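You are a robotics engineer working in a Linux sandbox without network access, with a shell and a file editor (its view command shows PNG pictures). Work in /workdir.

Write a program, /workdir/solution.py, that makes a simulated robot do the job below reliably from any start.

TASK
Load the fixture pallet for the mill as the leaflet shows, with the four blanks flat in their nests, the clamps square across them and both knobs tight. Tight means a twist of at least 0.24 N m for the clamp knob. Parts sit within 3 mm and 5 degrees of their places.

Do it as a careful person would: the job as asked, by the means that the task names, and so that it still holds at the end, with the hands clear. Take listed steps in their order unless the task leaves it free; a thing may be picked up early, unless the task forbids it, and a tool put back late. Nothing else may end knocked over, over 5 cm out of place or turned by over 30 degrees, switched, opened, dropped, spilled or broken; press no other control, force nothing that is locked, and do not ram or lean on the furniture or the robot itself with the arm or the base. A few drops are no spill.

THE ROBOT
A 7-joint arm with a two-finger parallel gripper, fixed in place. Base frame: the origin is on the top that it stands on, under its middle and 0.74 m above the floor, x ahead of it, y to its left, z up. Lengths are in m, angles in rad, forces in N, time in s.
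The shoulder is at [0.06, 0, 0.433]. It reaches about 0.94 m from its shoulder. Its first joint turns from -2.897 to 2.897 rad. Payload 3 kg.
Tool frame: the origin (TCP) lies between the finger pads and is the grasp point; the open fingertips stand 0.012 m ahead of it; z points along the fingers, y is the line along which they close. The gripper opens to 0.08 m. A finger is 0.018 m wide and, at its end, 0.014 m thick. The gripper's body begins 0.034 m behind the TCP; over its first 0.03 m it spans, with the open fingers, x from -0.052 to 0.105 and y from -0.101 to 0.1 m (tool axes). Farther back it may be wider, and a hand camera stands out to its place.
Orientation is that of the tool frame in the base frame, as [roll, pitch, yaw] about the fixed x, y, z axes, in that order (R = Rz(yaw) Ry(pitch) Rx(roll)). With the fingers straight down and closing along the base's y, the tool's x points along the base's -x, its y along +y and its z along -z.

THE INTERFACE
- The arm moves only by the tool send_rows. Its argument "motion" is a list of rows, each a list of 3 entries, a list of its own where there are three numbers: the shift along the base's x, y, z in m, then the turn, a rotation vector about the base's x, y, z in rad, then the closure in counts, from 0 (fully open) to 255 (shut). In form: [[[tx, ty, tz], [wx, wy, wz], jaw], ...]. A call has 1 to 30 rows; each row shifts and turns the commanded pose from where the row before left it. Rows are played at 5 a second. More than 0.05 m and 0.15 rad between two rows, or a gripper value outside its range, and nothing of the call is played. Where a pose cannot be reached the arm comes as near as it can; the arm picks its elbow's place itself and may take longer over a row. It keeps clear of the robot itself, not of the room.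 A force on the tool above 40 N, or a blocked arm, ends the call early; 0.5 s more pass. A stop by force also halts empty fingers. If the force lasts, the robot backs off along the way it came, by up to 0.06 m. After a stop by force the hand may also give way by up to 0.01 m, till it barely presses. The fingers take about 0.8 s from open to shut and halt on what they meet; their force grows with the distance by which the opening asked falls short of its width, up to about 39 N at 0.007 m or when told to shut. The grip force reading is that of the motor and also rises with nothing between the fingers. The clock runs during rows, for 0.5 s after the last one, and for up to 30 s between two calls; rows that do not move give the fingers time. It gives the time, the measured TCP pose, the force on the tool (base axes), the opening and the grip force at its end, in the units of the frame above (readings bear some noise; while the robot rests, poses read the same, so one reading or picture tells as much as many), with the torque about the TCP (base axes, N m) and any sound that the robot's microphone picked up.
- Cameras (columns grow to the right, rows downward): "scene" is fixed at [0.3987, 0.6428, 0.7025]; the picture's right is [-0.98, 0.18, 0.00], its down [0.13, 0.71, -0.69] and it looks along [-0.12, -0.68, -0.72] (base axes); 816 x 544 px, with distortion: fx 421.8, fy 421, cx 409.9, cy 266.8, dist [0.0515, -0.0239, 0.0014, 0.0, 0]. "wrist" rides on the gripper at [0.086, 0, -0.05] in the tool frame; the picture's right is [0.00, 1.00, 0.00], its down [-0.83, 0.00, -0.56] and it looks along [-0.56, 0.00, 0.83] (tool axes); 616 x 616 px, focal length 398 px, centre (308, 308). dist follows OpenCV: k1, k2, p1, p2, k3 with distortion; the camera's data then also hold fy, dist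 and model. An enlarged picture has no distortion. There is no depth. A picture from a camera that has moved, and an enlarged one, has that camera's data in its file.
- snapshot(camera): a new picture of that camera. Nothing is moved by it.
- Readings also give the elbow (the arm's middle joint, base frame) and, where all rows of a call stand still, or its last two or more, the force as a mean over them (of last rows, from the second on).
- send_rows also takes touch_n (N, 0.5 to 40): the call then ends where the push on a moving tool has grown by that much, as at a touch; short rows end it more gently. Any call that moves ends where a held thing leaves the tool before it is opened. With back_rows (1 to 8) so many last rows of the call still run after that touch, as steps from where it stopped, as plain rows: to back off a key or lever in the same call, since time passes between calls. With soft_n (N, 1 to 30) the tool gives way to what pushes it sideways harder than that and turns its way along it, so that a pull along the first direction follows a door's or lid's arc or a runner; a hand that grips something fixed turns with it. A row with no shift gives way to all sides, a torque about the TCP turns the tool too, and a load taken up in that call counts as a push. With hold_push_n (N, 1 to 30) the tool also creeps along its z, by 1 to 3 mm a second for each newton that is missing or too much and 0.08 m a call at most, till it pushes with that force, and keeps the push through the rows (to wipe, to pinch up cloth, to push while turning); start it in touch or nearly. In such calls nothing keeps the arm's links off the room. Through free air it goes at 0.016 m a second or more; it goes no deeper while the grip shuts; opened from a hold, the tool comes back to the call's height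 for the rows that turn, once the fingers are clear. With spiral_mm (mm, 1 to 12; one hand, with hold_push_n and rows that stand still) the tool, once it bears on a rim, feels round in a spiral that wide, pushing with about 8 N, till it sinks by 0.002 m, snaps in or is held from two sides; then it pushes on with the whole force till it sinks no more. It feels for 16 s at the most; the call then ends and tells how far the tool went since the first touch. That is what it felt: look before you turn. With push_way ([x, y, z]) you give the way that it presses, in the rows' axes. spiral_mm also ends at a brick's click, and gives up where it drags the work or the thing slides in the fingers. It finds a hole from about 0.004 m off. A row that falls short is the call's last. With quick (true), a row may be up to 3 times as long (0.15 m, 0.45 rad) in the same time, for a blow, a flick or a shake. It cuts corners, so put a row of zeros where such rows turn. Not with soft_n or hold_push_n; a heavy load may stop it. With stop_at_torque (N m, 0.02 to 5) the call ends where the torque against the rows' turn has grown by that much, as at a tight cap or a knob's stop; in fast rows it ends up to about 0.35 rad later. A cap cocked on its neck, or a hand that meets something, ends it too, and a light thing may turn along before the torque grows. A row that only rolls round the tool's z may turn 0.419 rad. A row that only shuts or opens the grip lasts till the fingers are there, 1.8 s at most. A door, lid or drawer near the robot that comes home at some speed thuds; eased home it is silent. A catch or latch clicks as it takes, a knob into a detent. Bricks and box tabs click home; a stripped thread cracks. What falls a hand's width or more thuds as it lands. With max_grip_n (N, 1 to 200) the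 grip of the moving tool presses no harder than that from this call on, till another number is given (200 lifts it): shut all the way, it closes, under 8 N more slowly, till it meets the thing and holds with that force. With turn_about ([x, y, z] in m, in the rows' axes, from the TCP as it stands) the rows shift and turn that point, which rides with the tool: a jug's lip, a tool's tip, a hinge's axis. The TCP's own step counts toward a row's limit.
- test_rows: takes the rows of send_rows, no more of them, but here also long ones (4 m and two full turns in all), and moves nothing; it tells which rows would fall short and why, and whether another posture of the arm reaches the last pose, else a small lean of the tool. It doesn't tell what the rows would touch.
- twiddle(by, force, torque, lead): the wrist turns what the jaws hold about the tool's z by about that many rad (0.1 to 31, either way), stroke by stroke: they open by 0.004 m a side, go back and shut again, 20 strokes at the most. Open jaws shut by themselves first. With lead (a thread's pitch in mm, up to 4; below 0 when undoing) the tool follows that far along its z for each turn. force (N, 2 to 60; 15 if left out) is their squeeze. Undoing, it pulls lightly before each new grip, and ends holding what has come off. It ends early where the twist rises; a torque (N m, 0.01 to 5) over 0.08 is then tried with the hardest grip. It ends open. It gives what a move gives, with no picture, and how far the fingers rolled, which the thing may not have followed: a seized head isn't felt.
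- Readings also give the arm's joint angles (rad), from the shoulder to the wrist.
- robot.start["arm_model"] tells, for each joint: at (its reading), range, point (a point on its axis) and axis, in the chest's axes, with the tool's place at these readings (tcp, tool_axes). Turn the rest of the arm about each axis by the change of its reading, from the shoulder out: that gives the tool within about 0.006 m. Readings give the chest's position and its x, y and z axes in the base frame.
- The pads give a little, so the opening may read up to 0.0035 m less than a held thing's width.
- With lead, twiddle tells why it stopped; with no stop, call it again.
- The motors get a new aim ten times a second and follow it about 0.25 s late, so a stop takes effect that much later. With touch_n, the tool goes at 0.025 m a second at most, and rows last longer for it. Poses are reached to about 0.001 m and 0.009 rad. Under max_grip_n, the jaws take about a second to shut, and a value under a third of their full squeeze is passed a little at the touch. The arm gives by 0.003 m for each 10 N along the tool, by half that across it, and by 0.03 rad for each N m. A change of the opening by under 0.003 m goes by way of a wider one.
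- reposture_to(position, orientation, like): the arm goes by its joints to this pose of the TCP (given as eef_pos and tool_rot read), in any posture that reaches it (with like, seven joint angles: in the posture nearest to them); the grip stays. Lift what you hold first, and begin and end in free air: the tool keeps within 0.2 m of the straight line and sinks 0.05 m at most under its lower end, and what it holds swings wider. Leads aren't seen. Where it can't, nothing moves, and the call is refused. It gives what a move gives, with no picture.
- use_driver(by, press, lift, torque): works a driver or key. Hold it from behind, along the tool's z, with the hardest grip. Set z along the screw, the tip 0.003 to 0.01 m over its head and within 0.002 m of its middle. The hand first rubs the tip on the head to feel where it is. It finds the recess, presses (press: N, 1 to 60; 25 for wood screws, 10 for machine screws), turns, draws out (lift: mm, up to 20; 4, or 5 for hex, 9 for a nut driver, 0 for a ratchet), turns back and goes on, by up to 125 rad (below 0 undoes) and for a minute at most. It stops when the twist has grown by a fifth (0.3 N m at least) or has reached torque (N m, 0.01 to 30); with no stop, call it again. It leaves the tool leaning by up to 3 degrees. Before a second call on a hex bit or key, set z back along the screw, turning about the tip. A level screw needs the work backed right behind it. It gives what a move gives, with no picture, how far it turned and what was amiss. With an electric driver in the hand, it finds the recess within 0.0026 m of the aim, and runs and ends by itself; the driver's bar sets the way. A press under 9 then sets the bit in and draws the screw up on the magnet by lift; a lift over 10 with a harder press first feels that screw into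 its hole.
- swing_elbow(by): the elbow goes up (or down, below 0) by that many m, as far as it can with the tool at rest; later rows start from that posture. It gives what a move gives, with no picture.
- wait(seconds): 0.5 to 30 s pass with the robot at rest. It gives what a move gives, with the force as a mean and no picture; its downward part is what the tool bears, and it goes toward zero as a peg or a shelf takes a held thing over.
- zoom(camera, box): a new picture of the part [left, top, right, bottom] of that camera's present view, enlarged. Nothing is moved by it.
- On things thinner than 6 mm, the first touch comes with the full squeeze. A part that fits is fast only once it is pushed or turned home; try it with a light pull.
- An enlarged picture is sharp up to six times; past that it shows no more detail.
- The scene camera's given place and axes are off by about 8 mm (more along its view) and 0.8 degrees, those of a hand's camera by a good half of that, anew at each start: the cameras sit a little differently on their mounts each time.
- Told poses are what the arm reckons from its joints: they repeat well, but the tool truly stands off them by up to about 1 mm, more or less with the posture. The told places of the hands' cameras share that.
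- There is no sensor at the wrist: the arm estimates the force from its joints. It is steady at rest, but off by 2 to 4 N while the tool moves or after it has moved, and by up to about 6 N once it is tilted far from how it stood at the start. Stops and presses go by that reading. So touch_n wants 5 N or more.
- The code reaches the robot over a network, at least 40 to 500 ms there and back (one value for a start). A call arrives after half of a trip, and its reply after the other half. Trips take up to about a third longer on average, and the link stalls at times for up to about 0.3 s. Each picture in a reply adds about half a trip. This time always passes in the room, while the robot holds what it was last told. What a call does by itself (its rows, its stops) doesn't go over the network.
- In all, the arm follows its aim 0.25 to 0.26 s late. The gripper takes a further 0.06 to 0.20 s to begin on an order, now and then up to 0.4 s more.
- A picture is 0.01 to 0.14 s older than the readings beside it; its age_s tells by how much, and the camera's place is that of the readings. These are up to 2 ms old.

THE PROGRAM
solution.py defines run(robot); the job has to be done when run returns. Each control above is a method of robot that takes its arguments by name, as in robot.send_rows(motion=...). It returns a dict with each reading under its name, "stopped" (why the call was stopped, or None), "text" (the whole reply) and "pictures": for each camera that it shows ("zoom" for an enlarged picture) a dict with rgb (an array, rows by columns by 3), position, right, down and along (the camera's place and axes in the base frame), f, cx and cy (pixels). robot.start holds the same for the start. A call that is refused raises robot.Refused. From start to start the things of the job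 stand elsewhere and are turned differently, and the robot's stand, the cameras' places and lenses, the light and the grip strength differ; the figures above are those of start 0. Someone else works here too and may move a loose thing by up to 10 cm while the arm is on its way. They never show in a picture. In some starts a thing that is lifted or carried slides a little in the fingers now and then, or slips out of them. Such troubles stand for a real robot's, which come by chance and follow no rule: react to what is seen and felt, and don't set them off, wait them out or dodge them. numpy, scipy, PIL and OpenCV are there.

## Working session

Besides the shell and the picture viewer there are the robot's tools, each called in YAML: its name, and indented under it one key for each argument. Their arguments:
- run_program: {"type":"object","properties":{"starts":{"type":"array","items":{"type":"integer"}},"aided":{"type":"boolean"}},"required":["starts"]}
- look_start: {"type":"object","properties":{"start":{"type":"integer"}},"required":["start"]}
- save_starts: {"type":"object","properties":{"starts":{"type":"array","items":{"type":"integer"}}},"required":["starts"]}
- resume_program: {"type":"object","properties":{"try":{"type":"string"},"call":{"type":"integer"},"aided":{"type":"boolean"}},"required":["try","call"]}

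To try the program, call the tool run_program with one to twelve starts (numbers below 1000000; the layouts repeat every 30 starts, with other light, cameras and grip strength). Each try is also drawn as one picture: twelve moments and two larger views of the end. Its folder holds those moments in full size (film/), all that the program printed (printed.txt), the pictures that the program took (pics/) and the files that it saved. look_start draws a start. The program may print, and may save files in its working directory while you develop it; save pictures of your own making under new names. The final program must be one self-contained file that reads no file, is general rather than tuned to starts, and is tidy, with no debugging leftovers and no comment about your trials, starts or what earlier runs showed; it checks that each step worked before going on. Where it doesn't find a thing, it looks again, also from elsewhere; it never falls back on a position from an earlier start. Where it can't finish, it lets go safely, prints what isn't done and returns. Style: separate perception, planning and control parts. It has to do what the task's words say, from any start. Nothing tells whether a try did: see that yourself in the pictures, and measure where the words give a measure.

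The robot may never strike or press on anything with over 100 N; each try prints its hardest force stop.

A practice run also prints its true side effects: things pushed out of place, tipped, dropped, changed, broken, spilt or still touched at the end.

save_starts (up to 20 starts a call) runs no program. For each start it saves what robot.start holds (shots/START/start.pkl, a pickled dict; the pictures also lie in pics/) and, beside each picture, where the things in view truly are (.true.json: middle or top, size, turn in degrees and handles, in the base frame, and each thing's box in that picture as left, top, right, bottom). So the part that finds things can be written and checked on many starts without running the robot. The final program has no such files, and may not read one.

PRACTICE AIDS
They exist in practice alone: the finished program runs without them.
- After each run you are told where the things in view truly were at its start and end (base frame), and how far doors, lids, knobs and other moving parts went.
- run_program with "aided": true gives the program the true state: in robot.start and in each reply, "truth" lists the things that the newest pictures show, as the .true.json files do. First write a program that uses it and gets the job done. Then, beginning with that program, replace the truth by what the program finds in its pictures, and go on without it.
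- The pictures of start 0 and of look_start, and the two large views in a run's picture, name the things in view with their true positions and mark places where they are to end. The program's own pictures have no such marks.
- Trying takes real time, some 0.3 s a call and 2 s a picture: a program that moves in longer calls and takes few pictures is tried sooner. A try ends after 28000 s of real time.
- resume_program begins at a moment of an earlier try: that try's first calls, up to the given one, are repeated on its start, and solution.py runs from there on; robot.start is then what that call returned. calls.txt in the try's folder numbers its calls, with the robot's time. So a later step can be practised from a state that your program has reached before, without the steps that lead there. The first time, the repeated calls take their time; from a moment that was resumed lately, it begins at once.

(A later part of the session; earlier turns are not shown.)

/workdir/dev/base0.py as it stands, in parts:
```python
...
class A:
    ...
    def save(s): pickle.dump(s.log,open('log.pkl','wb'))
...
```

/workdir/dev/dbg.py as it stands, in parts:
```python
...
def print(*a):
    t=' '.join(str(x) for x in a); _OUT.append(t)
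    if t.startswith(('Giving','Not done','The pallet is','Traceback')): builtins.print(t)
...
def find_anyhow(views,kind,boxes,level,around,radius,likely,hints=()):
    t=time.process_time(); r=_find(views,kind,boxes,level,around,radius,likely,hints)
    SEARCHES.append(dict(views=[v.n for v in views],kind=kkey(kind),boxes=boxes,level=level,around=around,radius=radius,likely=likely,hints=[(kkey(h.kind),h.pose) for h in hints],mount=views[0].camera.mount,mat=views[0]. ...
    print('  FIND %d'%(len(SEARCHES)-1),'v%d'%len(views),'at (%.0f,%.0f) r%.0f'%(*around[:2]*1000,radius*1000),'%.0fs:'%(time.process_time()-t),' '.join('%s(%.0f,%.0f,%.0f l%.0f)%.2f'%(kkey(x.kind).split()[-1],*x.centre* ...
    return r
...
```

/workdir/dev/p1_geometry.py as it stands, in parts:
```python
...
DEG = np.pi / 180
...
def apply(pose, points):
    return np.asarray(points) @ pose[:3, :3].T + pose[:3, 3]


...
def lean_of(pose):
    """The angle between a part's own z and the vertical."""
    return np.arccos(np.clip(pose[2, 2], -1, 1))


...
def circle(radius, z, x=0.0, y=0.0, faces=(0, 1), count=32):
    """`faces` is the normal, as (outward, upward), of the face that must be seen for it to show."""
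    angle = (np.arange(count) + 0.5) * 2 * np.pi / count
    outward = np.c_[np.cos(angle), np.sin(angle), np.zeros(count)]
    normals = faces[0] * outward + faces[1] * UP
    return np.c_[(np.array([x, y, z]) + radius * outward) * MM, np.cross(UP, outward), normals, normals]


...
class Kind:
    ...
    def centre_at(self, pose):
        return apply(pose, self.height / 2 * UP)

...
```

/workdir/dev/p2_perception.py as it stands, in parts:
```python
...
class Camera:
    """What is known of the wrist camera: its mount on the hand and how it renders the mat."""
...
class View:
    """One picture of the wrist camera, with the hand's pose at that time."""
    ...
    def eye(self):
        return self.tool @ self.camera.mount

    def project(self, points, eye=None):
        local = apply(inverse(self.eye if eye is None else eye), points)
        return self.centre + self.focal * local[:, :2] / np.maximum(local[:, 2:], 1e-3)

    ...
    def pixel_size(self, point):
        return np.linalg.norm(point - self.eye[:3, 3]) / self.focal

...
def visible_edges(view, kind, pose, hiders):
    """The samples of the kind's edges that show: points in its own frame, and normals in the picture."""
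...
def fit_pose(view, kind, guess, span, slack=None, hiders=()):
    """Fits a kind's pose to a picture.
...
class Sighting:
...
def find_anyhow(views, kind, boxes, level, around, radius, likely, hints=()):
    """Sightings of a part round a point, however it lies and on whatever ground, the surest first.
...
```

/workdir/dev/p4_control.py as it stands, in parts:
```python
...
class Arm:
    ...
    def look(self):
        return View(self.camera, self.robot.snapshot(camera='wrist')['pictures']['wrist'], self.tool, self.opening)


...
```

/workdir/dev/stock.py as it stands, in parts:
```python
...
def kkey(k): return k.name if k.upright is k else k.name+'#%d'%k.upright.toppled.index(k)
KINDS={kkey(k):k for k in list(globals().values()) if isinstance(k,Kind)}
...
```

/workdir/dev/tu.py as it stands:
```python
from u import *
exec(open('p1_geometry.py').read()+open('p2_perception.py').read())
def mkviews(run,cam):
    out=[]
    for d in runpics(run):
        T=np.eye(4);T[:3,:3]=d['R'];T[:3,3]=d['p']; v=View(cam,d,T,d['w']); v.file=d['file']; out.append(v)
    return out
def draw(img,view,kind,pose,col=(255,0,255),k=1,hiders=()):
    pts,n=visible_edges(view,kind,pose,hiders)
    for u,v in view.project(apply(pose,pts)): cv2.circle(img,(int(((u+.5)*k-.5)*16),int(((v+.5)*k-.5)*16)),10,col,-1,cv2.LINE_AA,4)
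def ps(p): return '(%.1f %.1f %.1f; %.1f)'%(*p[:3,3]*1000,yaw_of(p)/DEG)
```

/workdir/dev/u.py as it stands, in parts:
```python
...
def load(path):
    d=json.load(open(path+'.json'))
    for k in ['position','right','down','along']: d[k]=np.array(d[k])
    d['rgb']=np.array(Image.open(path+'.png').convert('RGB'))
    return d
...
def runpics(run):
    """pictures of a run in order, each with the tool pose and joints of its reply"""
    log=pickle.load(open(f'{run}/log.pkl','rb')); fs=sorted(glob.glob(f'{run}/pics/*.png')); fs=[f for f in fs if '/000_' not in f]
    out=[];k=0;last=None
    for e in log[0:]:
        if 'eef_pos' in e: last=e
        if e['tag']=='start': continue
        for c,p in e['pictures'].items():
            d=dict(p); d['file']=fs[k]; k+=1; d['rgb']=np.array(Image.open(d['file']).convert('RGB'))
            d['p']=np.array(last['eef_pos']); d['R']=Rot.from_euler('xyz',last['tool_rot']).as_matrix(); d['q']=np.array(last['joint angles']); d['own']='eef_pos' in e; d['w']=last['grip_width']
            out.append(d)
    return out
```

```bash
cd /workdir/dev; cat p2_perception.py
```

```text
# ======================================================================================
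# Perception: colours give a first guess, the edges of a part's shape give its pose
# ======================================================================================

class Camera:
    """What is known of the wrist camera: its mount on the hand and how it renders the mat."""

    def __init__(self):
        self.mount = NOMINAL_MOUNT
        self.mat = None

    def learn_mat(self, views):
        hues = np.vstack([view.hues[::4, ::4].reshape(-1, 3) for view in views])
        green = (hues[:, 0] > 0.07) & (np.abs(hues[:, 1]) < 0.35)
        self.mat = np.median(hues[green, :2], axis=0) if green.any() else np.array([0.15, 0.0])


class View:
    """One picture of the wrist camera, with the hand's pose at that time."""

    def __init__(self, camera, picture, tool, opening):
        self.camera, self.tool = camera, tool
        self.focal, self.centre = picture['f'], np.array([picture['cx'], picture['cy']]) - 0.5
        self.rgb = picture['rgb']
        self.extent = np.array(self.rgb.shape[1::-1])
        self.fingers = [(centre, half + 0.7 * MM) for centre, half in placed(tool, finger_boxes(opening))]
        self.tones = np.log(self.rgb.astype(np.float32) + 16)
        red, green, blue = cv2.split(cv2.GaussianBlur(self.tones, (0, 0), 0.8))
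        self.hues = cv2.merge([green - (red + blue) / 2, red - blue, (red + green + blue) / 3])
        self._slopes, self._colours = {}, None

    @property
    def eye(self):
        return self.tool @ self.camera.mount

    def project(self, points, eye=None):
        local = apply(inverse(self.eye if eye is None else eye), points)
        return self.centre + self.focal * local[:, :2] / np.maximum(local[:, 2:], 1e-3)

    def shows(self, points, hiders=(), border=4):
        pixels = self.project(points)
        shown = ((pixels > border) & (pixels < self.extent - 1 - border)).all(axis=1)
        for box in [*self.fingers, *hiders]:
            shown[shown] = ~box_hides(box, self.eye[:3, 3], points[shown])
        return shown

    def frames(self, kind, pose):
        """Whether all of a part at that pose is in the picture; of the pallet, most will do."""
        return self.shows(apply(pose @ kind.frame, kind.edges[:, :3])).mean() > (0.7 if kind is PALLET else 0.95)

    def pixel_size(self, point):
        return np.linalg.norm(point - self.eye[:3, 3]) / self.focal

    def slopes(self, blur):
        """The squared gradient at each pixel, as a vector at twice the gradient's angle."""
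        if blur not in self._slopes:
            smooth = cv2.GaussianBlur(self.tones, (0, 0), blur)
            dx, dy = (cv2.Sobel(smooth, cv2.CV_32F, *order, scale=blur / 8) for order in ((1, 0), (0, 1)))
            self._slopes[blur] = cv2.merge([(dx * dx - dy * dy).mean(axis=2), (2 * dx * dy).mean(axis=2)])
        return self._slopes[blur]

    @cached_property
    def steepness(self):
        return np.sqrt(np.linalg.norm(self.slopes(1.0), axis=2))

    @cached_property
    def grain(self):
        """The contrast that noise and texture alone give."""
        return np.median(self.steepness)

    def contrast(self, pixels, normals, blur):
        """How strongly the picture changes across (rather than along) edges through those pixels."""
        slopes = cv2.remap(self.slopes(blur), pixels.astype(np.float32), None, cv2.INTER_LINEAR)
        nx, ny = normals[:, :1], normals[:, 1:]
        return np.sqrt(np.maximum(slopes[..., 0] * (nx * nx - ny * ny) + slopes[..., 1] * 2 * nx * ny, 0))

    def colour_map(self, colour):
        """From 0 to 1 for each pixel: how well it has that colour, judged against the green mat."""
        def ramp(value, low, high):
            return np.clip((value - low) / (high - low), 0, 1).astype(np.float32)

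        if self._colours is None:
            green, warm, light = cv2.split(self.hues)
            green, warm = green - self.camera.mat[0], warm - self.camera.mat[1]
            mat = ramp(green, -0.12, -0.07) * ramp(np.abs(warm), 0.3, 0.18)
            light = light - np.median(light[mat > 0.9] if (mat > 0.9).mean() > 0.02 else light)
            grey = ramp(green, -0.07, -0.12) * ramp(np.abs(warm - 0.03), 0.24, 0.14)
            self._colours = {'mat': mat, 'grey': grey,
                             'dark': grey * ramp(light, 0.05, -0.15),
                             'white': grey * ramp(light, 0.1, 0.25),
                             'blue': ramp(warm, -0.25, -0.45),
                             'red': ramp(warm, 0.35, 0.55) * ramp(green, -0.28, -0.4),
                             'yellow': ramp(warm, 0.1, 0.22) * ramp(green, -0.3, -0.2)}
        return self._colours[colour]


def first_guesses(view, kind, floor, around, radius, most=8):
    """Level poses within the radius where the picture has the kind's colour in the kind's outline."""
    cell = np.clip(kind.width / 12, 1 * MM, 5 * MM)
    rim = np.clip(kind.width / 5, 4 * MM, 12 * MM)
    half = int((radius + kind.length / 2 + 2 * rim) / cell)
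    x, y = np.meshgrid(*[np.arange(-half, half + 1) * cell] * 2)
    ground = np.c_[x.ravel() + around[0], y.ravel() + around[1], np.full(x.size, floor + kind.height)]
    pixels = view.project(ground).reshape(*x.shape, 2).astype(np.float32)
    shown = view.shows(ground, border=0).reshape(x.shape).astype(np.float32)
    match = cv2.remap(view.colour_map(kind.colour), pixels, None, cv2.INTER_LINEAR) * shown
    reach = int(np.hypot(kind.length, kind.width) / 2 / cell + rim / cell) + 2
    u, v = np.meshgrid(*[np.arange(-reach, reach + 1) * cell] * 2)
    step = np.clip(kind.width / kind.length / 4, 1 * DEG, 3 * DEG)
    best, best_yaw = np.zeros(x.shape), np.zeros(x.shape)
    for yaw in np.arange(0, np.pi, step) if kind.period else [0.0]:
        along, across = u * np.cos(yaw) + v * np.sin(yaw), v * np.cos(yaw) - u * np.sin(yaw)
        outside = np.maximum(np.abs(along) - kind.length / 2, np.abs(across) - kind.width / 2)
        if not kind.period:
            outside = np.hypot(u, v) - kind.width / 2
        inner, outer = outside < 0, (outside > 0) & (outside < rim)
        kernel = (inner / inner.sum() - outer / outer.sum()).astype(np.float32)
        score = cv2.filter2D(match, -1, kernel, borderType=cv2.BORDER_CONSTANT)
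        best_yaw[score > best] = yaw
        best = np.maximum(best, score)
    best[np.hypot(x, y) > radius] = 0
    guesses = []
    while len(guesses) < most and best.max() > 0.25:
        at = np.unravel_index(best.argmax(), best.shape)
        guess = level_pose(x[at] + around[0], y[at] + around[1], floor, best_yaw[at])
        guesses.append(guess)
        local = apply(inverse(guess), ground).reshape(*x.shape, 3)
        best[(np.abs(local[..., 0]) < 0.7 * kind.length) & (np.abs(local[..., 1]) < 0.8 * kind.width)] = 0
    return guesses


def visible_edges(view, kind, pose, hiders):
    """The samples of the kind's edges that show: points in its own frame, and normals in the picture."""
    pose = pose @ kind.frame
    eye = apply(inverse(pose), view.eye[:3, 3])
    edges = [kind.edges]
    for x, y, radius, low, high in kind.posts:
        toward = eye[:2] / MM - (x, y)
        spread = np.arccos(min(1.0, radius / np.linalg.norm(toward)))
        for angle in np.arctan2(toward[1], toward[0]) + np.array([-spread, spread]):
            foot = (x + radius * np.cos(angle), y + radius * np.sin(angle))
            edges.append(line((*foot, low), (*foot, high), (*toward, 0), (*toward, 0), step=1.5))
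    edges = np.vstack(edges)
    sight = eye - edges[:, :3]
    sight /= np.linalg.norm(sight, axis=1, keepdims=True)
    facing = np.maximum((sight * edges[:, 6:9]).sum(axis=1), (sight * edges[:, 9:]).sum(axis=1)) > 0.1
    edges = edges[facing & (np.abs((sight * edges[:, 3:6]).sum(axis=1)) < 0.97)]
    edges = edges[view.shows(apply(pose, edges[:, :3]), hiders)]
    points = edges[:, :3]
    along = view.project(apply(pose, points + 0.1 * MM * edges[:, 3:6])) - view.project(apply(pose, points))
    along /= np.linalg.norm(along, axis=1, keepdims=True) + 1e-12
    return apply(kind.frame, points), along[:, ::-1] * (-1, 1)


def pixel_shifts(view, pose, points):
    """How the points move in the picture for each of the six small moves of the part in its own frame."""
    pixels = view.project(apply(pose, points))
    moved = [view.project(apply(pose @ pose_of(move[:3], move[3:]), points)) for move in np.eye(6) * 1e-5]
    return pixels, (np.stack(moved, axis=2) - pixels[..., None]) / 1e-5


def telling(normals, shifts):
    """Each edge sample's share in what fixes the part along its x, and along its y."""
    ways = shifts[:, :, :2] / np.linalg.norm(shifts[:, :, :2], axis=1, keepdims=True).clip(1e-9)
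    shares = np.einsum('ij,ijk->ik', normals, ways) ** 2
    return shares / (shares.sum(axis=0) + 1)


SEEN = 0.38             # the least support at which a part counts as seen where it is expected,
FOUND = 0.48            # anywhere else,
SURE = 0.7              # and beyond doubt
CLOSE = 0.015           # the radius of a close search


def edge_weight(contrast):
    """From 0 to 1: how much an edge of that contrast counts."""
    return contrast / (contrast + 0.03)


def search(view, kind, pose, span, hiders, blur):
    """The pose within the span (six half widths) at which the kind's edges lie best on the picture's."""
    points, normals = visible_edges(view, kind, pose, hiders)
    if len(points) < 12:
        return pose
    pixels, shifts = pixel_shifts(view, pose, points)
    pace = np.sqrt((shifts ** 2).sum(axis=1).mean(axis=0))
    counts = np.where(span > 0, np.ceil(span * pace / blur), 0).astype(int)
    while np.prod(2 * counts + 1) > 8000:
        counts[counts.argmax()] -= 1
    moves = np.array(list(product(*[np.linspace(-s, s, 2 * n + 1) if n else [0] for s, n in zip(span, counts)])))
    tried = pixels[:, None] + np.einsum('ijk,mk->imj', shifts, moves)
    score = edge_weight(view.contrast(tried, normals, blur)).mean(axis=0)
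    score -= 0.01 * ((moves / np.maximum(span, 1e-9)) ** 2).sum(axis=1)
    move = moves[score.argmax()]
    return pose @ pose_of(move[:3], move[3:])


def match_edges(view, kind, pose, hiders, window):
    """For each visible edge sample the nearest edge in the picture: points, normals, pixels, weights."""
    points, normals = visible_edges(view, kind, pose, hiders)
    if len(points) == 0:
        return points, normals, normals, np.zeros(0)
    pixels = view.project(apply(pose, points))
    offsets = np.arange(-window - 0.5, window + 0.6, 0.5)
    profile = view.contrast(pixels[:, None] + offsets[:, None] * normals[:, None], normals, 1.0)
    before, here, after = profile[:, :-2], profile[:, 1:-1], profile[:, 2:]
    ridge = np.where((here >= before) & (here > after), edge_weight(here), 0)
    at = np.arange(len(points)), (ridge * np.exp(-(offsets[1:-1] / window) ** 2)).argmax(axis=1)
    bend = np.minimum(before[at] - 2 * here[at] + after[at], -1e-9)
    offset = offsets[1:-1][at[1]] + 0.25 * np.clip((before[at] - after[at]) / bend, -1, 1)
    weights = np.where(here[at] > min(0.006, 3 * view.grain), ridge[at], 0)
    return points, normals, pixels + offset[:, None] * normals, weights


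@dataclass
class Fit:
    pose: np.ndarray
    support: float      # from 0 to 1: how well the picture bears out the edges, lengthwise and across
    samples: int


def fit_pose(view, kind, guess, span, slack=None, hiders=()):
    """Fits a kind's pose to a picture.

    `span` is searched by steps; `slack` is how far the polishing may then stray from the guess.
    Both give six figures for the part's own x, y, z (mm) and the turns about them (degrees).
    """
    units = np.array([MM] * 3 + [DEG] * 3)
    slack = np.array(span if slack is None else slack) * units
    span = np.array(span) * units
    pixel = view.pixel_size(guess[:3, 3])
    pose = guess
    if span[:3].max() > 8 * pixel:
        pose = search(view, kind, pose, span, hiders, 2.0)
        span = np.minimum(span, np.r_[[4 * pixel] * 3, [8 * pixel / kind.length] * 3])
    pose = search(view, kind, pose, span, hiders, 1.0)
    stiffness = np.diag(1 / np.maximum(slack, 1e-7) ** 2)
    for window in (2.5, 2.0, 1.5, 1.5):
        points, normals, found, weights = match_edges(view, kind, pose, hiders, window)
        if len(points) < 12:
            return Fit(guess, 0.0, len(points))
        pixels, shifts = pixel_shifts(view, pose, points)
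        rows, misses = np.einsum('ij,ijk->ik', normals, shifts), ((found - pixels) * normals).sum(axis=1)
        strayed = inverse(guess) @ pose
        strayed = np.r_[strayed[:3, 3], turn_between(np.eye(4), strayed)]
        move = np.zeros(6)
        for _ in range(4):
            trust = weights / (1 + ((misses - rows @ move) / 0.6) ** 2)
            move = np.linalg.solve(rows.T @ (rows * trust[:, None]) + stiffness,
                                   rows.T @ (trust * misses) - stiffness @ strayed)
        pose = pose @ pose_of(move[:3], move[3:])
    agree = (weights > edge_weight(3 * view.grain)) & (np.abs(misses - rows @ move) < 1.4)
    return Fit(pose, (agree @ telling(normals, shifts)).min(), len(points))


def share_at(view, colour, points, hiders=()):
    """How well the points that show have the colour, on average."""
    points = points[view.shows(points, hiders)]
    if len(points) < 10:
        return 0.0
    columns, rows = np.rint(view.project(points)).astype(int).T
    return view.colour_map(colour)[rows, columns].mean()


def top_share(view, kind, pose, hiders=()):
    """How much of the top of a part at that pose has the part's colour."""
    grid = np.array(list(product(np.linspace(-0.42, 0.42, 15), np.linspace(-0.42, 0.42, 9))))
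    if not kind.period:
        grid = grid[(np.hypot(*grid.T) < 0.4) & (np.hypot(*grid.T) > 0.2)]
    return share_at(view, kind.colour, apply(pose, np.c_[grid * (kind.length, kind.width),
                                                         np.full(len(grid), kind.waist)]), hiders)


def ground_share(view, kind, pose, colour):
    """How much of the ground just round a part at that pose has the colour."""
    length, width = kind.size[0] + 14, kind.size[1] + 14
    ring = np.vstack(outline(length, width, 0)) if kind.period else circle(width / 2, 0)
    return share_at(view, colour, apply(pose, ring[:, :3]), placed(pose, kind.boxes))


def fit_level(view, kind, guess, reach, hiders=()):
    """Fits a part that stands level at a known height, up to `reach` mm from the guess."""
    turn = min(8.0, 2 * reach * MM / kind.length / DEG) if kind.period else 0
    flips = (0, np.pi) if kind.period > np.pi else (0,)
    fits = [fit_pose(view, kind, guess @ level_pose(0, 0, 0, flip), (reach, reach, 0, 0, 0, turn), hiders=hiders)
            for flip in flips]
    return max(fits, key=lambda fit: fit.support)


def find_parts(view, kind, floor, around, radius, ground='mat'):
    """The fits of all parts of a kind that stand on that ground within the radius, judged by colour too."""
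    fits = [fit_level(view, kind, guess, 10) for guess in first_guesses(view, kind, floor, around, radius)]
    fits = [replace(fit, support=fit.support * top_share(view, kind, fit.pose) * ground_share(view, kind, fit.pose, ground))
            for fit in fits if view.frames(kind, fit.pose)]
    return [fit for fit in fits if fit.support > FOUND]


def outline_guesses(view, kind, around, radius, most=8):
    """Level poses near that point's height at which all four sides of the kind's outline show, on any ground."""
    cell = np.clip(kind.width / 14, 0.8 * MM, 2 * MM)
    half = int((radius + kind.length / 2) / cell)
    u, v = np.meshgrid(*[np.arange(-half, half + 1) * cell] * 2)
    grid = np.stack([u, v, np.full(u.shape, kind.waist)], axis=2).reshape(-1, 3)
    sides = np.array([kind.length, kind.width]) / cell
    straight = np.maximum(sides * (0.8 if kind.period else 0.5), 3).astype(int)
    step = np.clip(kind.width / kind.length / 5, 1 * DEG, 12 * DEG)
    peaks = []
    for yaw in np.arange(0, np.pi, step) if kind.period else (0, np.pi / 6, np.pi / 3):
        frame = level_pose(*around, yaw)
        pixels = view.project(apply(frame, grid)).reshape(*u.shape, 2).astype(np.float32)
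        score = (0.3 + cv2.blur(cv2.remap(view.colour_map(kind.colour), pixels, None, cv2.INTER_LINEAR), straight)) ** 2
        for axis, along in enumerate((pixels[half + 1, half] - pixels[half, half], pixels[half, half + 1] - pixels[half, half])):
            normal = along[None, ::-1] * (-1, 1) / np.linalg.norm(along)
            edges = edge_weight(view.contrast(pixels, normal.astype(np.float32), 1.0))
            edges = cv2.blur(edges, (1, straight[1]) if axis == 0 else (straight[0], 1))
            score = score * np.max([np.roll(edges, -gap, 1 - axis) * np.roll(edges, gap + odd, 1 - axis) for odd in (0, 1)
                                    for gap in range(int(0.42 * sides[axis]), int(0.57 * sides[axis]) + 1)], axis=0)
        score[np.hypot(u, v) > radius] = 0
        rows, columns = np.nonzero((score == cv2.dilate(score, np.ones((9, 9)))) & (score > 0))
        best = np.argsort(-score[rows, columns])[:3 * most]
        peaks += [(score[at], frame @ level_pose(u[at], v[at], 0)) for at in zip(rows[best], columns[best])]
    return distinct(kind, peaks, most)


def sweep_guesses(views, kind, boxes, level, around, radius, most=6):
    """Level poses on the known ground at which a small part's edges show in all the pictures."""
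    tile = min(0.04, 2 * radius)
    step = max(1 * MM, 2.2 * views[0].pixel_size(around))
    grid = np.array([(x, y, 0) for x, y in product(np.arange(-tile / 2, tile / 2, step), repeat=2)])
    count = int(radius / tile)
    peaks = []
    for x, y in product(np.arange(-count, count + 1) * tile, repeat=2):
        if np.hypot(x, y) <= radius:
            points = grid + around + (x, y, 0)
            points[:, 2] = ground_heights(boxes, level, points)
            for turned in alike(np.eye(4), 0)[:max(1, round(kind.period / (15 * DEG)))]:
                poses = np.tile(turned, (len(points), 1, 1))
                poses[:, :3, 3] = points
                score = edge_scores(views, kind, shifted(turned, np.median(points, axis=0)), poses, 1.5)
                peaks.append((score.max(), poses[score.argmax()]))
    return distinct(kind, [peak for peak in peaks if not overlaps(kind, peak[1], boxes)], most)


def distinct(kind, peaks, most):
    """The poses of the highest peaks, but for those that stand for the same part as a higher one."""
    poses = []
    for _, pose in sorted(peaks, key=lambda peak: -peak[0]):
        if len(poses) < most and not any(
                (np.abs(apply(inverse(other), pose[:3, 3])[:2]) < (0.3 * kind.length, 0.5 * kind.width)).all()
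                for other in poses):
            poses.append(pose)
    return poses


def overlaps(kind, pose, boxes):
    """Whether much of a part at that pose would be inside the boxes."""
    points = apply(pose, filling(kind.boxes))
    near = [box for box in boxes if box_distance(box, points[:1])[0] < 1.5 * max(kind.size) * MM]
    return bool(near) and np.mean(np.min([box_distance(box, points) for box in near], axis=0) < 0) > 0.3


def edge_scores(views, kind, middle, poses, blur):
    """For poses that differ little from the middle one: how well the kind's edges and colour lie on the pictures."""
    def pixels_of(points):
        moved = (poses[:, :3, :3] @ points.T).transpose(2, 0, 1) + poses[:, :3, 3]
        return view.project(moved.reshape(-1, 3)).reshape(len(points), -1, 2).astype(np.float32)

    inside = filling(kind.boxes[:1])[::3]
    score = np.ones(len(poses))
    for view in views:
        points, normals = visible_edges(view, kind, middle, ())
        if len(points) <= 12:
            score *= 0.02
            continue
        points, normals = (samples[::1 + len(points) // 110] for samples in (points, normals))
        weights = edge_weight(view.contrast(pixels_of(points), normals, blur))
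        score *= (weights.T @ telling(normals, pixel_shifts(view, middle, points)[1])).prod(axis=1)
        if kind.upright is not PIN:
            share = cv2.remap(view.colour_map(kind.colour), pixels_of(inside), None, cv2.INTER_LINEAR).mean(axis=0)
            score *= (0.2 + 0.8 * share) ** 2
    return score ** (0.5 / len(views))


def fit_freely(views, kind, guess, depth):
    """Fits all six freedoms to several pictures, by trying many poses ever closer round the best so far.

    The guess may lean, and be off by `depth` along the first picture's line of sight.
    """
    random = np.random.default_rng(0)
    centre = pose_of(kind.waist * UP)
    sight = apply(guess, kind.waist * UP) - views[0].eye[:3, 3]
    sight /= np.linalg.norm(sight)
    lean = 18 * DEG if kind.period else 10 * DEG
    spread = np.array([max(1.2 * MM, kind.length / 60), 1.2 * MM, 1.2 * MM, 0 if kind.rolls else lean,
                       min(10 * DEG, 0.022 / kind.length), 2 * MM / kind.length if kind.period else 0])
    best = guess[None] @ centre
    for scale, blur, count in ((1, 2.0, 2500), (0.6, 2.0, 700), (0.4, 2.0, 500), (0.3, 1.0, 500),
                               (0.2, 1.0, 400), (0.12, 1.0, 300), (0.07, 1.0, 300)):
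        moves = random.normal(size=(count, 6)) * spread * np.r_[[scale ** 0.7] * 3, scale, scale, scale ** 0.7]
        steps = np.tile(np.eye(4), (count, 1, 1))
        steps[:, :3, :3], steps[:, :3, 3] = Rotation.from_rotvec(moves[:, 3:]).as_matrix(), moves[:, :3]
        poses = best[random.integers(len(best), size=count)] @ steps
        poses[:, :3, 3] += np.outer(random.uniform(-1, 1, count), sight) * depth * scale ** 4
        poses = np.concatenate([best, poses])
        score = edge_scores(views, kind, best[0] @ inverse(centre), poses @ inverse(centre), blur)
        best = poses[np.argsort(0.1 * (1 - poses[:, 2, 2]) - score)[:count // 60]]
    return best[0] @ inverse(centre)


def support_in(views, kind, pose, hiders):
    """How well the pictures together bear out a part at that pose, by its edges and its colour."""
    tight = (0.6, 0.6, 0, 0, 0, 0)
    fits = [(fit_pose(view, kind, pose, tight, hiders=hiders), view) for view in views]
    marks = [fit.support * (1 if kind.upright is PIN else min(1, 0.2 + top_share(view, kind, pose, hiders)))
             for fit, view in fits if fit.samples > 30]
    return (min(marks) + np.mean(marks)) / 2 if len(marks) > 1 else 0.0


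@dataclass
class Sighting:
    kind: Kind
    pose: np.ndarray
    support: float

    @property
    def centre(self):
        return self.kind.centre_at(self.pose)


def leaning_guesses(kind, centre):
    """Poses of a small part with its middle at that point, leaning every way."""
    return [level_pose(*centre, yaw * DEG) @ pose_of(turn=(0, lean * DEG, 0)) @ pose_of(-kind.height / 2 * UP)
            for yaw in range(0, 360, 45) for lean in ((30, -30) if kind.period > np.pi else (30,))]


def find_anyhow(views, kind, boxes, level, around, radius, likely, hints=()):
    """Sightings of a part round a point, however it lies and on whatever ground, the surest first.

    `boxes` are the things already known; `likely` are upright poses in which a hole or a stud may hold it;
    `hints` are sightings in earlier pictures.
    """
    def sight(lie, guesses):
        for guess in guesses:
            pose = fit_freely(views, lie, guess, 0.035 if kind.period else 0.012)
            if lean_of(pose) < 50 * DEG and not overlaps(lie, pose, boxes):
                pose = come_to_rest(lie, pose, boxes, level)
                sightings.append(Sighting(lie, pose, support_in(views, lie, pose, boxes) - 0.1 * lean_of(pose)))

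    sightings = [Sighting(kind, pose, support_in(views, kind, pose, boxes) + 0.04) for pose in likely]
    for hint in hints:
        sight(hint.kind, [hint.pose])
    for lie in (kind, *kind.toppled):
        if kind.period:
            guesses = outline_guesses(views[0], lie, around, radius, 8 if kind is BLANK else 3)
            sight(lie, [turned for guess in guesses for turned in (alike(guess, np.pi) if kind is NEST_BAR else [guess])])
        else:
            sight(lie, sweep_guesses(views, lie, boxes, level, around, radius, 6 if radius > CLOSE else 2))
    if not kind.period and radius <= CLOSE and all(sighting.support < SURE for sighting in sightings):
        for lie in (kind, *kind.toppled):
            sight(lie, leaning_guesses(lie, around))
    best = []
    for sighting in sorted(sightings, key=lambda sighting: -sighting.support):
        if all(np.linalg.norm(sighting.centre - other.centre) > 0.025 for other in best):
            best.append(sighting)
    return best


def come_to_rest(kind, pose, boxes, level):
    """The pose set level on the known ground, if it is all but that already."""
    centre = kind.centre_at(pose)
    flat = level_pose(*centre[:2], ground_heights(boxes, level, centre[None])[0], yaw_of(pose))
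    points = filling(kind.boxes)
    return flat if np.abs(apply(flat, points) - apply(pose, points))[:, 2].max() < 2 * MM else pose


def find_pins(view, rack):
    """The poses of the pins in the rack: their tops are bright where an empty hole or the rack is dark."""
    pins = [rack @ pose_of((x * MM, 0, RACK_FLOOR)) for x in RACK_X]
    top = circle(2, PIN.size[2])[:, :3]
    return [pin for pin in pins if share_at(view, 'dark', apply(pin, top)) < 0.5]


def bare_mat(view, level):
    """Points of the bench that the picture shows, and how far the bare mat extends round each."""
    cell = 5 * MM
    x, y = np.meshgrid(*[np.arange(-0.4, 0.4, cell)] * 2)
    points = np.c_[x.ravel() + view.eye[0, 3], y.ravel() + view.eye[1, 3], np.full(x.size, level)]
    pixels = view.project(points).reshape(*x.shape, 2).astype(np.float32)
    plain = cv2.erode(view.colour_map('mat') * (view.steepness < 8 * view.grain), np.ones((5, 5)))
    bare = view.shows(points).reshape(x.shape) & (cv2.remap(plain, pixels, None, cv2.INTER_LINEAR) > 0.5)
    return points, cv2.distanceTransform(bare.astype(np.uint8), cv2.DIST_L2, 5).ravel() * cell


def calibrate(camera, views, pallet):
    """Finds the camera's true mount and the pallet's pose together. Returns the pose and the misfit in pixels."""
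    prior = np.array([6 * MM] * 3 + [0.6 * DEG] * 3 + [0.1, 0.1, 3 * MM, 0.05 * DEG, 0.05 * DEG, 1.0])
    start = pallet
    change = np.zeros(12)

    def misses(trial):
        mount, pose = NOMINAL_MOUNT @ pose_of(trial[:3], trial[3:6]), start @ pose_of(trial[6:9], trial[9:])
        return np.concatenate([((view.project(apply(pose, points), view.tool @ mount) - found) * normals).sum(axis=1)
                               * np.sqrt(weights) for view, (points, normals, found, weights) in zip(views, matches)])

    for span in ((12, 12, 0, 0, 0, 1.5), (2, 2, 0, 0, 0, 0.3)):
        matches = [match_edges(view, PALLET, fit_pose(view, PALLET, pallet, span, (12, 12, 10, 1, 1, 2)).pose, (), 1.5)
                   for view in views]
        change = least_squares(lambda trial: np.r_[misses(trial), trial / prior], change, x_scale=prior,
                               loss='soft_l1', f_scale=0.5).x
        camera.mount = NOMINAL_MOUNT @ pose_of(change[:3], change[3:6])
        pallet = start @ pose_of(change[6:9], change[9:])
    return level_pose(*pallet[:3, 3], yaw_of(pallet)), np.sqrt(np.mean(misses(change) ** 2))


def find_leaflet(views, pallet):
    """Boxes for the standing leaflet and the wall behind it. Its foot is a straight white edge near the pallet."""
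    bearings, ranges = np.arange(0, 360, 1.0) * DEG, np.arange(0.1, 0.38, 2 * MM)
    ground = np.stack([np.outer(np.cos(bearings), ranges), np.outer(np.sin(bearings), ranges),
                       np.zeros((len(bearings), len(ranges)))], axis=2) + pallet[:3, 3]
    foot = []
    for view in views:
        pixels = view.project(ground.reshape(-1, 3)).reshape(len(bearings), -1, 2).astype(np.float32)
        shown = view.shows(ground.reshape(-1, 3)).reshape(len(bearings), -1)
        mat, white = (shown & (cv2.remap(view.colour_map(colour), pixels, None, cv2.INTER_LINEAR) > 0.5)
                      for colour in ('mat', 'white'))
        step = mat[:, :-14] & mat[:, 4:-10] & white[:, 9:-5] & white[:, 11:-3] & white[:, 14:]
        foot += [ground[row, step[row].argmax() + 8, :2] for row in np.flatnonzero(step.any(axis=1))]
    foot = np.array(foot).reshape(-1, 2)
    best, yaw = foot[:0], 0.0
    for angle in np.arange(0, 360, 1.0) * DEG:
        depth = (foot - pallet[:2, 3]) @ (-np.sin(angle), np.cos(angle))
        for level in np.arange(0.1, 0.32, 3 * MM):
            near = np.abs(depth - level) < 4 * MM
            if near.sum() > len(best):
                best, yaw = foot[near], angle
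    if len(best) < 25:
        return []
    frame = level_pose(*best.mean(axis=0), 0, yaw)
    along = np.sort((best - frame[:2, 3]) @ frame[:2, 0])
    along = max(np.split(along, np.flatnonzero(np.diff(along) > 0.03) + 1), key=len)
    unseen = max(0.0, LEAFLET_WIDTH - np.ptp(along)) + 3 * MM
    sheet = block(((along.min() - unseen) / MM, (along.max() + unseen) / MM), (-7, 150), (0, 305))
    side = np.sign(apply(inverse(pallet), frame[:3, 3])[1])
    wall = block((-900, 900), (side * 430, side * 600), (0, 900))
    return placed(frame @ pose_of(turn=(-LEAFLET_LEAN, 0, 0)), [sheet]) + placed(pallet, [wall])
```

```bash
cd /workdir; ls runs/021_start12/pics | grep wrist.png | tr '\n' ' '; cat dev/stock.py; cat dev/ft.py; cat dev/mont.py; cat dev/ov.py
```

```text
132_wrist.png 135_wrist.png 140_wrist.png 144_wrist.png 148_wrist.png 152_wrist.png 157_wrist.png 160_wrist.png 164_wrist.png 169_wrist.png 172_wrist.png 176_wrist.png 181_wrist.png 185_wrist.png 188_wrist.png 193_wrist.png 197_wrist.png 201_wrist.png 205_wrist.png 209_wrist.png 213_wrist.png 217_wrist.png 221_wrist.png 225_wrist.png 229_wrist.png 233_wrist.png 237_wrist.png 241_wrist.png 245_wrist.png 249_wrist.png 253_wrist.png 257_wrist.png import sys,time; sys.path.insert(0,'/workdir/dev')
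from u import *
exec(''.join(open(f'/workdir/dev/{f}').read() for f in ('p1_geometry.py','p2_perception.py','p3_planning.py','p4_control.py','p5_job.py')))
def mkviews(run,cam):
    out=[]
    for d in runpics(run):
        T=np.eye(4);T[:3,:3]=d['R'];T[:3,3]=d['p']; v=View(cam,d,T,d['w']); v.file=d['file']; out.append(v)
    return out
if __name__=='__main__':
  for run in sys.argv[1:]:
    cam=Camera(); V=mkviews(run,cam); cam.learn_mat(V[:3])
    if os.path.exists(run+'/fits.pkl'): cam.mount=pickle.load(open(run+'/fits.pkl','rb'))[-1]['mount']
    print(run,len(V))
    for kind in STOCK:
        for floor,ground in ((TRAY_FLOOR,'yellow'),(0,'mat'))[kind is not BLANK:]:
            t=time.time(); print(' ',kind.name,ground,' | '.join(' '.join('(%.0f,%.0f)%.0f,%.0f,%.0f'%(*f.pose[:2,3]*1000,f.support*100,top_share(v,kind,f.pose)*100,ground_share(v,kind,f.pose,ground)*100) for f in find_parts(v,kind,floor,v.eye[:2,3],0.45,ground)) for v in V[:4]+V[9:10]))
def kkey(k): return k.name if k.upright is k else k.name+'#%d'%k.upright.toppled.index(k)
KINDS={kkey(k):k for k in list(globals().values()) if isinstance(k,Kind)}
def state(run,k):
    st=pickle.load(open(run+'/states.pkl','rb'))[k]; b=Bench()
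    b.pallet=st['pallet']; b.leaflet=st['leaflet']; b.things=[Thing(KINDS[n],p,f) for n,p,f in st['things']]
    cam=Camera(); cam.mount=st['mount']; cam.mat=st['mat']
    return b,cam
def ps(p): return '(%.1f %.1f %.1f; %.1f)'%(*p[:3,3]*1000,yaw_of(p)/DEG)
def drawbox(img,v,box,col=(255,0,255)):
    c,h=box; P=np.array(list(product(*[(-x,x) for x in h])))
    for i in range(8):
        for j in range(i):
            if bin(i^j).count('1')==1:
                pts=apply(c,np.linspace(P[i],P[j],60)); ok=apply(inverse(v.eye),pts)[:,2]>0.02
                for u,w in v.project(pts[ok]): 
                    if abs(u)<3000 and abs(w)<3000: cv2.circle(img,(int(u),int(w)),1,col,-1)
from dd import *
def run_one(d):
    b,V=d['bench'],d['V']; t0=time.time()
    around=np.r_[d['last'][:2,3],b.level+0.022]
    return find_anyhow(V,d['K'],b.boxes(),b.level,around,0.15),time.time()-t0
def draw(d,kind,p,S=200,vi=-1):
    v=d['V'][vi]; im,M=crop(v,apply(p,kind.height/2*UP),max(0.035,kind.length*0.62),S); pts,_=visible_edges(v,kind,p,())
    for u,w in v.project(apply(p,pts))@M[:,:2].T+M[:,2]: cv2.circle(im,(int(u*16),int(w*16)),10,(255,0,255),-1,cv2.LINE_AA,4)
    cv2.putText(im,d['id'],(3,15),0,0.5,(255,255,0),1); return im
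if __name__=='__main__':
    cv2.setNumThreads(1)
    D=[d for d in load_drops(sorted(glob.glob('../runs/0*'))) if d['id'] in sys.argv[2:]]; ims=[]
    for d in D:
        res,t=run_one(d)
        def s(r):
            e=np.linalg.norm(r.kind.centre_at(r.pose)-d['true']['centre'])*1000 if d['true'] else -1
            return '%.2f(k%d e%.0f l%.0f)'%(r.support,([d['K']]+d['K'].toppled).index(r.kind),e,lean_of(r.pose)/DEG)
        print(brief(d),'%.0fs'%t,' '.join(s(r) for r in res[:4]),flush=True)
        if res: ims.append(draw(d,res[0].kind,res[0].pose))
    sheet(ims,7,sys.argv[1])
import sys
from PIL import Image
out,cols,w=sys.argv[1],int(sys.argv[2]),int(sys.argv[3]); fs=sys.argv[4:]
ims=[Image.open(f).convert('RGB') for f in fs]
ims=[im.resize((w,int(im.height*w/im.width)),Image.LANCZOS) for im in ims]
h=max(i.height for i in ims)
W=Image.new('RGB',(w*cols,h*((len(ims)+cols-1)//cols)))
for k,im in enumerate(ims): W.paste(im,((k%cols)*w,(k//cols)*h))
W.save(out)
# usage: ov.py run out cols size fitidx...   overlays logged fits (magenta) and guesses (cyan) on crops
import sys
from tu import *
run=sys.argv[1]; cols=int(sys.argv[3]); S=int(sys.argv[4])
F=pickle.load(open(run+'/fits.pkl','rb')); cam=Camera(); cam.mount=F[0]['mount']; cam.mat=F[0]['mat']
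def kkey(k): return k.name if k.upright is k else k.name+'#%d'%k.upright.toppled.index(k)
KINDS={kkey(k):k for k in list(globals().values()) if isinstance(k,Kind)}
P=runpics(run)
def view(n):
    d=P[n]; T=np.eye(4);T[:3,:3]=d['R'];T[:3,3]=d['p']; return View(cam,d,T,d['w'])
ims=[]
for a in sys.argv[5:]:
    n,name=a.split(':'); n=int(n)
    f=[x for x in F if x['n']==n and name in x['kind']][-1]; v=view(n); kind=KINDS[f['kind']]
    px=v.project(apply(f['pose'],kind.edges[:,:3])).clip(0,615); c=(px.min(0)+px.max(0))/2; h=int(max(np.ptp(px,axis=0))/2+22); k=S/(2*h)
    M=np.array([[k,0,-k*(c[0]-h)],[0,k,-k*(c[1]-h)]])
    img=cv2.warpAffine(((v.rgb/255.)**0.6*255).astype(np.uint8),M,(S,S),flags=cv2.INTER_CUBIC)
    for pose,col in ((f['guess'],(0,255,255)),(f['pose'],(255,0,255))):
        pts,_=visible_edges(v,kind,pose,f['hiders'])
        for u,w in v.project(apply(pose,pts))@M[:,:2].T+M[:,2]: cv2.circle(img,(int(u*16),int(w*16)),14,col,-1,cv2.LINE_AA,4)
    cv2.putText(img,a,(5,20),0,0.6,(255,255,0),2); ims.append(img)
while len(ims)%cols: ims.append(ims[0]*0)
Image.fromarray(np.vstack([np.hstack(ims[i:i+cols]) for i in range(0,len(ims),cols)])).save(sys.argv[2])
```

```bash
cd /workdir/runs/021_start12/pics; python3 /workdir/dev/mont.py /tmp/m.png 3 520 132_wrist.png 135_wrist.png 140_wrist.png 144_wrist.png 148_wrist.png 152_wrist.png
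```

```text
(no output)
```

View /tmp/m.png

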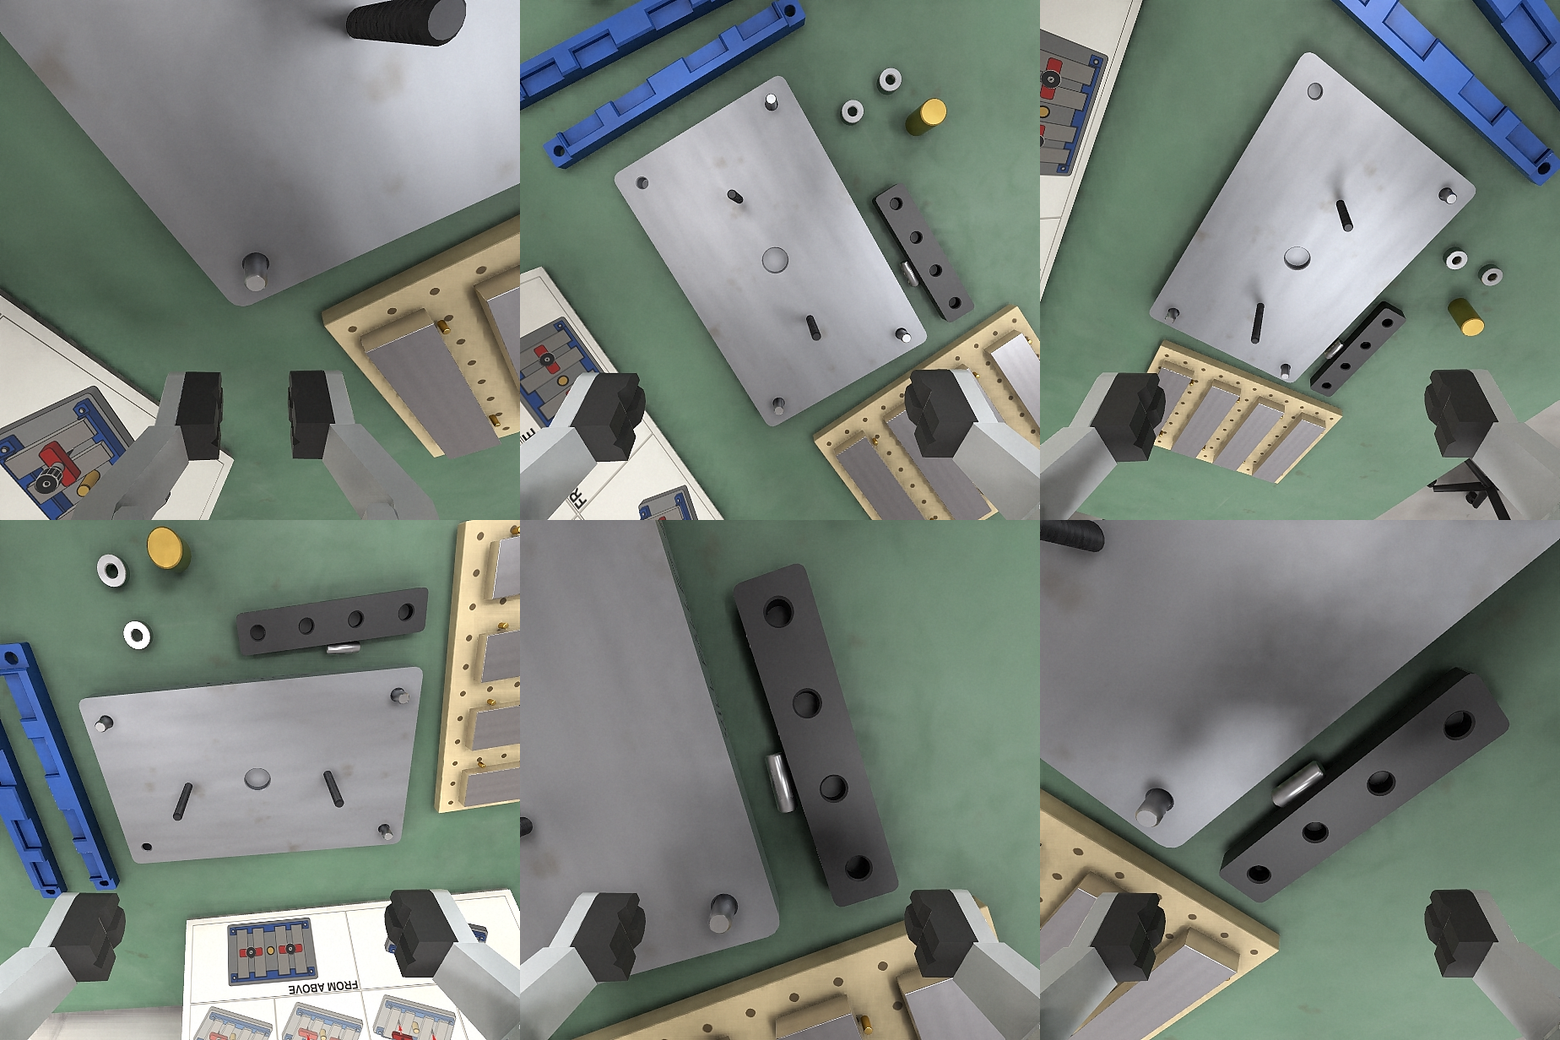

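```bash
cd /workdir/dev; cat u.py; cat dd.py; cat > rs.py <<'E'
# replays logged searches: rs.py out.png run:idx ...
from stock import *
def crop(v,point,half,S):
    c=v.project(point[None])[0]; h=half/v.pixel_size(point); k=S/(2*h)
    M=np.array([[k,0,-k*(c[0]-h)],[0,k,-k*(c[1]-h)]])
    return cv2.warpAffine(((v.rgb/255.)**0.7*255).astype(np.uint8),M,(S,S),flags=cv2.INTER_CUBIC),M
def draw(v,kind,p,boxes,S=240,txt=''):
    im,M=crop(v,kind.centre_at(p),max(0.03,kind.length*0.62),S); pts,_=visible_edges(v,kind,p,boxes)
    if len(pts):
      for u,w in v.project(apply(p,pts))@M[:,:2].T+M[:,2]: cv2.circle(im,(int(u*16),int(w*16)),10,(255,0,255),-1,cv2.LINE_AA,4)
    cv2.putText(im,txt,(3,15),0,0.5,(255,255,0),1); return im
def sheet(ims,cols,out):
    while len(ims)%cols: ims.append(ims[0]*0)
    Image.fromarray(np.vstack([np.hstack(ims[i:i+cols]) for i in range(0,len(ims),cols)])).save(out)
_C={}
def load_search(a):
    run,i=a.split(':'); run='/workdir/runs/'+run
    s=pickle.load(open(run+'/searches.pkl','rb'))[int(i)]
    if run not in _C:
        log=pickle.load(open(run+'/log.pkl','rb')); n=sum(1 for e in log if e['tag']=='snapshot')
        _C[run]=runpics(run)
    cam=Camera(); cam.mount=s['mount']; cam.mat=s['mat']; V=[]
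    for n in s['views']:
        d=_C[run][n]; T=np.eye(4);T[:3,:3]=d['R'];T[:3,3]=d['p']; V.append(View(cam,d,T,d['w']))
    s['V']=V; s['K']=KINDS[s['kind']]; s['H']=[Sighting(KINDS[k],p,0) for k,p in s['hints']]
    return s
def redo(s): return find_anyhow(s['V'],s['K'],s['boxes'],s['level'],s['around'],s['radius'],s['likely'],s['H'])
def show(res): return ' '.join('%s(%.0f,%.0f,%.0f l%.0f)%.2f'%(kkey(x.kind).split()[-1],*x.centre*1000,lean_of(x.pose)/DEG,x.support) for x in res[:3])
if __name__=='__main__':
    ims=[]
    for a in sys.argv[2:]:
        s=load_search(a); t=time.time(); res=redo(s); print(a,'%.0fs'%(time.time()-t),show(res),flush=True)
        if res:
            r=res[0]; vs=(s['V']+s['V'])[:3]
            ims+=[draw(v,r.kind,r.pose,s['boxes'],txt=a[-9:]+' %.2f'%fit_pose(v,r.kind,r.pose,(0.6,0.6,0,0,0,0),hiders=s['boxes']).support) for v in vs]
    sheet(ims,6,sys.argv[1])
E
python3 rs.py /tmp/m.png 021_start12:0 021_start12:1 021_start12:4 021_start12:5 021_start12:8 021_start12:9
```

```text
import json,numpy as np,cv2,pickle
from PIL import Image
def load(path):
    d=json.load(open(path+'.json'))
    for k in ['position','right','down','along']: d[k]=np.array(d[k])
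    d['rgb']=np.array(Image.open(path+'.png').convert('RGB'))
    return d
def ray(p,u,v):
    x=np.array([[[u,v]]],float)
    K=np.array([[p['f'],0,p['cx']],[0,p.get('fy',p['f']),p['cy']],[0,0,1]])
    a,b=cv2.undistortPoints(x,K,np.array(p.get('dist',[0]*5),float))[0,0]
    return p['along']+a*p['right']+b*p['down']
def onz(p,u,v,z):
    d=ray(p,u,v);return p['position']+d*(z-p['position'][2])/d[2]
from scipy.spatial.transform import Rotation as Rot
import glob,os
np.set_printoptions(precision=4,suppress=True,linewidth=200)
def runpics(run):
    """pictures of a run in order, each with the tool pose and joints of its reply"""
    log=pickle.load(open(f'{run}/log.pkl','rb')); fs=sorted(glob.glob(f'{run}/pics/*.png')); fs=[f for f in fs if '/000_' not in f]
    out=[];k=0;last=None
    for e in log[0:]:
        if 'eef_pos' in e: last=e
        if e['tag']=='start': continue
        for c,p in e['pictures'].items():
            d=dict(p); d['file']=fs[k]; k+=1; d['rgb']=np.array(Image.open(d['file']).convert('RGB'))
            d['p']=np.array(last['eef_pos']); d['R']=Rot.from_euler('xyz',last['tool_rot']).as_matrix(); d['q']=np.array(last['joint angles']); d['own']='eef_pos' in e; d['w']=last['grip_width']
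            out.append(d)
    return out
from stock import *
TN={'dowel pin':'dowel pin','nest bar':'nest bar','setting post':'setting post','blank':'bar blank','bridge clamp':'bridge clamp','thrust collar':'thrust collar','clamp knob':'clamp knob'}
def load_drops(runs):
    """each drop with its views, bench and the truth of the dropped thing"""
    out=[]
    for run in runs:
        if not os.path.exists(run+'/drops.pkl'): continue
        _,cam=state(run,0); P=runpics(run); seen=[]
        for i,d in enumerate(pickle.load(open(run+'/drops.pkl','rb'))):
            b=Bench(); b.pallet=d['pallet']; b.leaflet=d['leaflet']; b.things=[Thing(KINDS[n],p,f) for n,p,f in d['things']]
            V=[]
            for n in d['views']:
                p=P[n]; T=np.eye(4);T[:3,:3]=p['R'];T[:3,3]=p['p']; V.append(View(cam,p,T,p['w']))
            kind=KINDS[d['kind']]
            known=[apply(t.pose,(0,0,kind.height/2)) for t in b.things if t.kind is kind]
            T=[t for tr in d['truth'] for t in (tr['things'] if isinstance(tr,dict) else tr) if t['name']==TN[d['kind']] and all(np.linalg.norm(np.array(t['centre'])-k)>0.005 for k in known)]
            new=[t for t in T if all(np.linalg.norm(np.array(t['centre'])-k)>0.003 for k in seen)] or T
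            t=min(new,key=lambda t: np.linalg.norm((np.array(t['centre'])-d['last'][:3,3])[:2]),default=None)
            t2=min(T,key=lambda t: np.linalg.norm((np.array(t['centre'])-d['last'][:3,3])[:2]),default=None)
            if t2 and np.linalg.norm((np.array(t2['centre'])-d['last'][:3,3])[:2])<0.02: t=t2
            if t: seen.append(np.array(t['centre']))
            d.update(id=run.split('/')[-1].replace('_start','.')+'.%d'%i,V=V,bench=b,K=kind,true=t,alltrue=T); out.append(d)
    return out
def crop(v,p,r,S):
    u,w=v.project(np.array([p]))[0]; h=r/v.pixel_size(np.array(p)); k=S/2/h; M=np.array([[k,0,-k*(u-h)],[0,k,-k*(w-h)]])
    return cv2.warpAffine(((v.rgb/255.)**0.8*255).astype(np.uint8),M,(S,S),flags=cv2.INTER_CUBIC),M
def sheet(ims,cols,out):
    while len(ims)%cols: ims.append(ims[0]*0)
    Image.fromarray(np.vstack([np.hstack(ims[i:i+cols]) for i in range(0,len(ims),cols)])).save(out)
def brief(d):
    t=d['true']
    return '%s %s %s '%(d['id'],d['kind'].split()[-1],d['phase'])+('z%.0f tilt %.0f moved %.0f'%(t['centre'][2]*1000,t['tilt'],np.linalg.norm((np.array(t['centre'])-d['last'][:3,3])[:2])*1000) if t else 'NOT IN VIEW')
def trivial(d):
    t=d['true']; return t and t['tilt']%180<2 and t['foot_top_z'][0]<0.001
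if __name__=='__main__':
    D=load_drops(sys.argv[1:]); ims=[]
    print(len(D),'drops; flat on the mat:',[d['kind'].split()[-1] for d in D if trivial(d)])
    for d in D:
        if trivial(d): continue
        print(brief(d)+' v%d'%len(d['V']),end=' | ')
        p=d['true']['centre'] if d['true'] else d['last'][:3,3]*(1,1,0)
        im,_=crop(d['V'][-1],p,max(0.045,d['K'].length*0.65) if d['true'] else 0.15,200); cv2.putText(im,d['id'],(3,15),0,0.5,(255,255,0),1); ims.append(im)
    sheet(ims,7,'/workdir/m0.png')
021_start12:0 5s pin(550,214,32 l12)0.27 pin#0(573,136,23 l1)0.26 pin(587,68,34 l0)0.16
021_start12:1 2s pin(551,273,15 l17)0.40 pin(556,272,-11 l21)0.13
021_start12:4 6s pin#0(507,263,19 l0)0.28 pin(513,150,39 l12)0.27 pin#0(519,130,22 l14)0.23
021_start12:5 2s pin(552,280,-4 l24)0.31 pin#0(542,280,19 l0)0.24
021_start12:8 6s pin(260,287,26 l16)0.32 pin#0(376,166,-9 l5)0.30 pin#0(384,160,16 l0)0.16
021_start12:9 2s pin#0(381,201,13 l17)0.10
```

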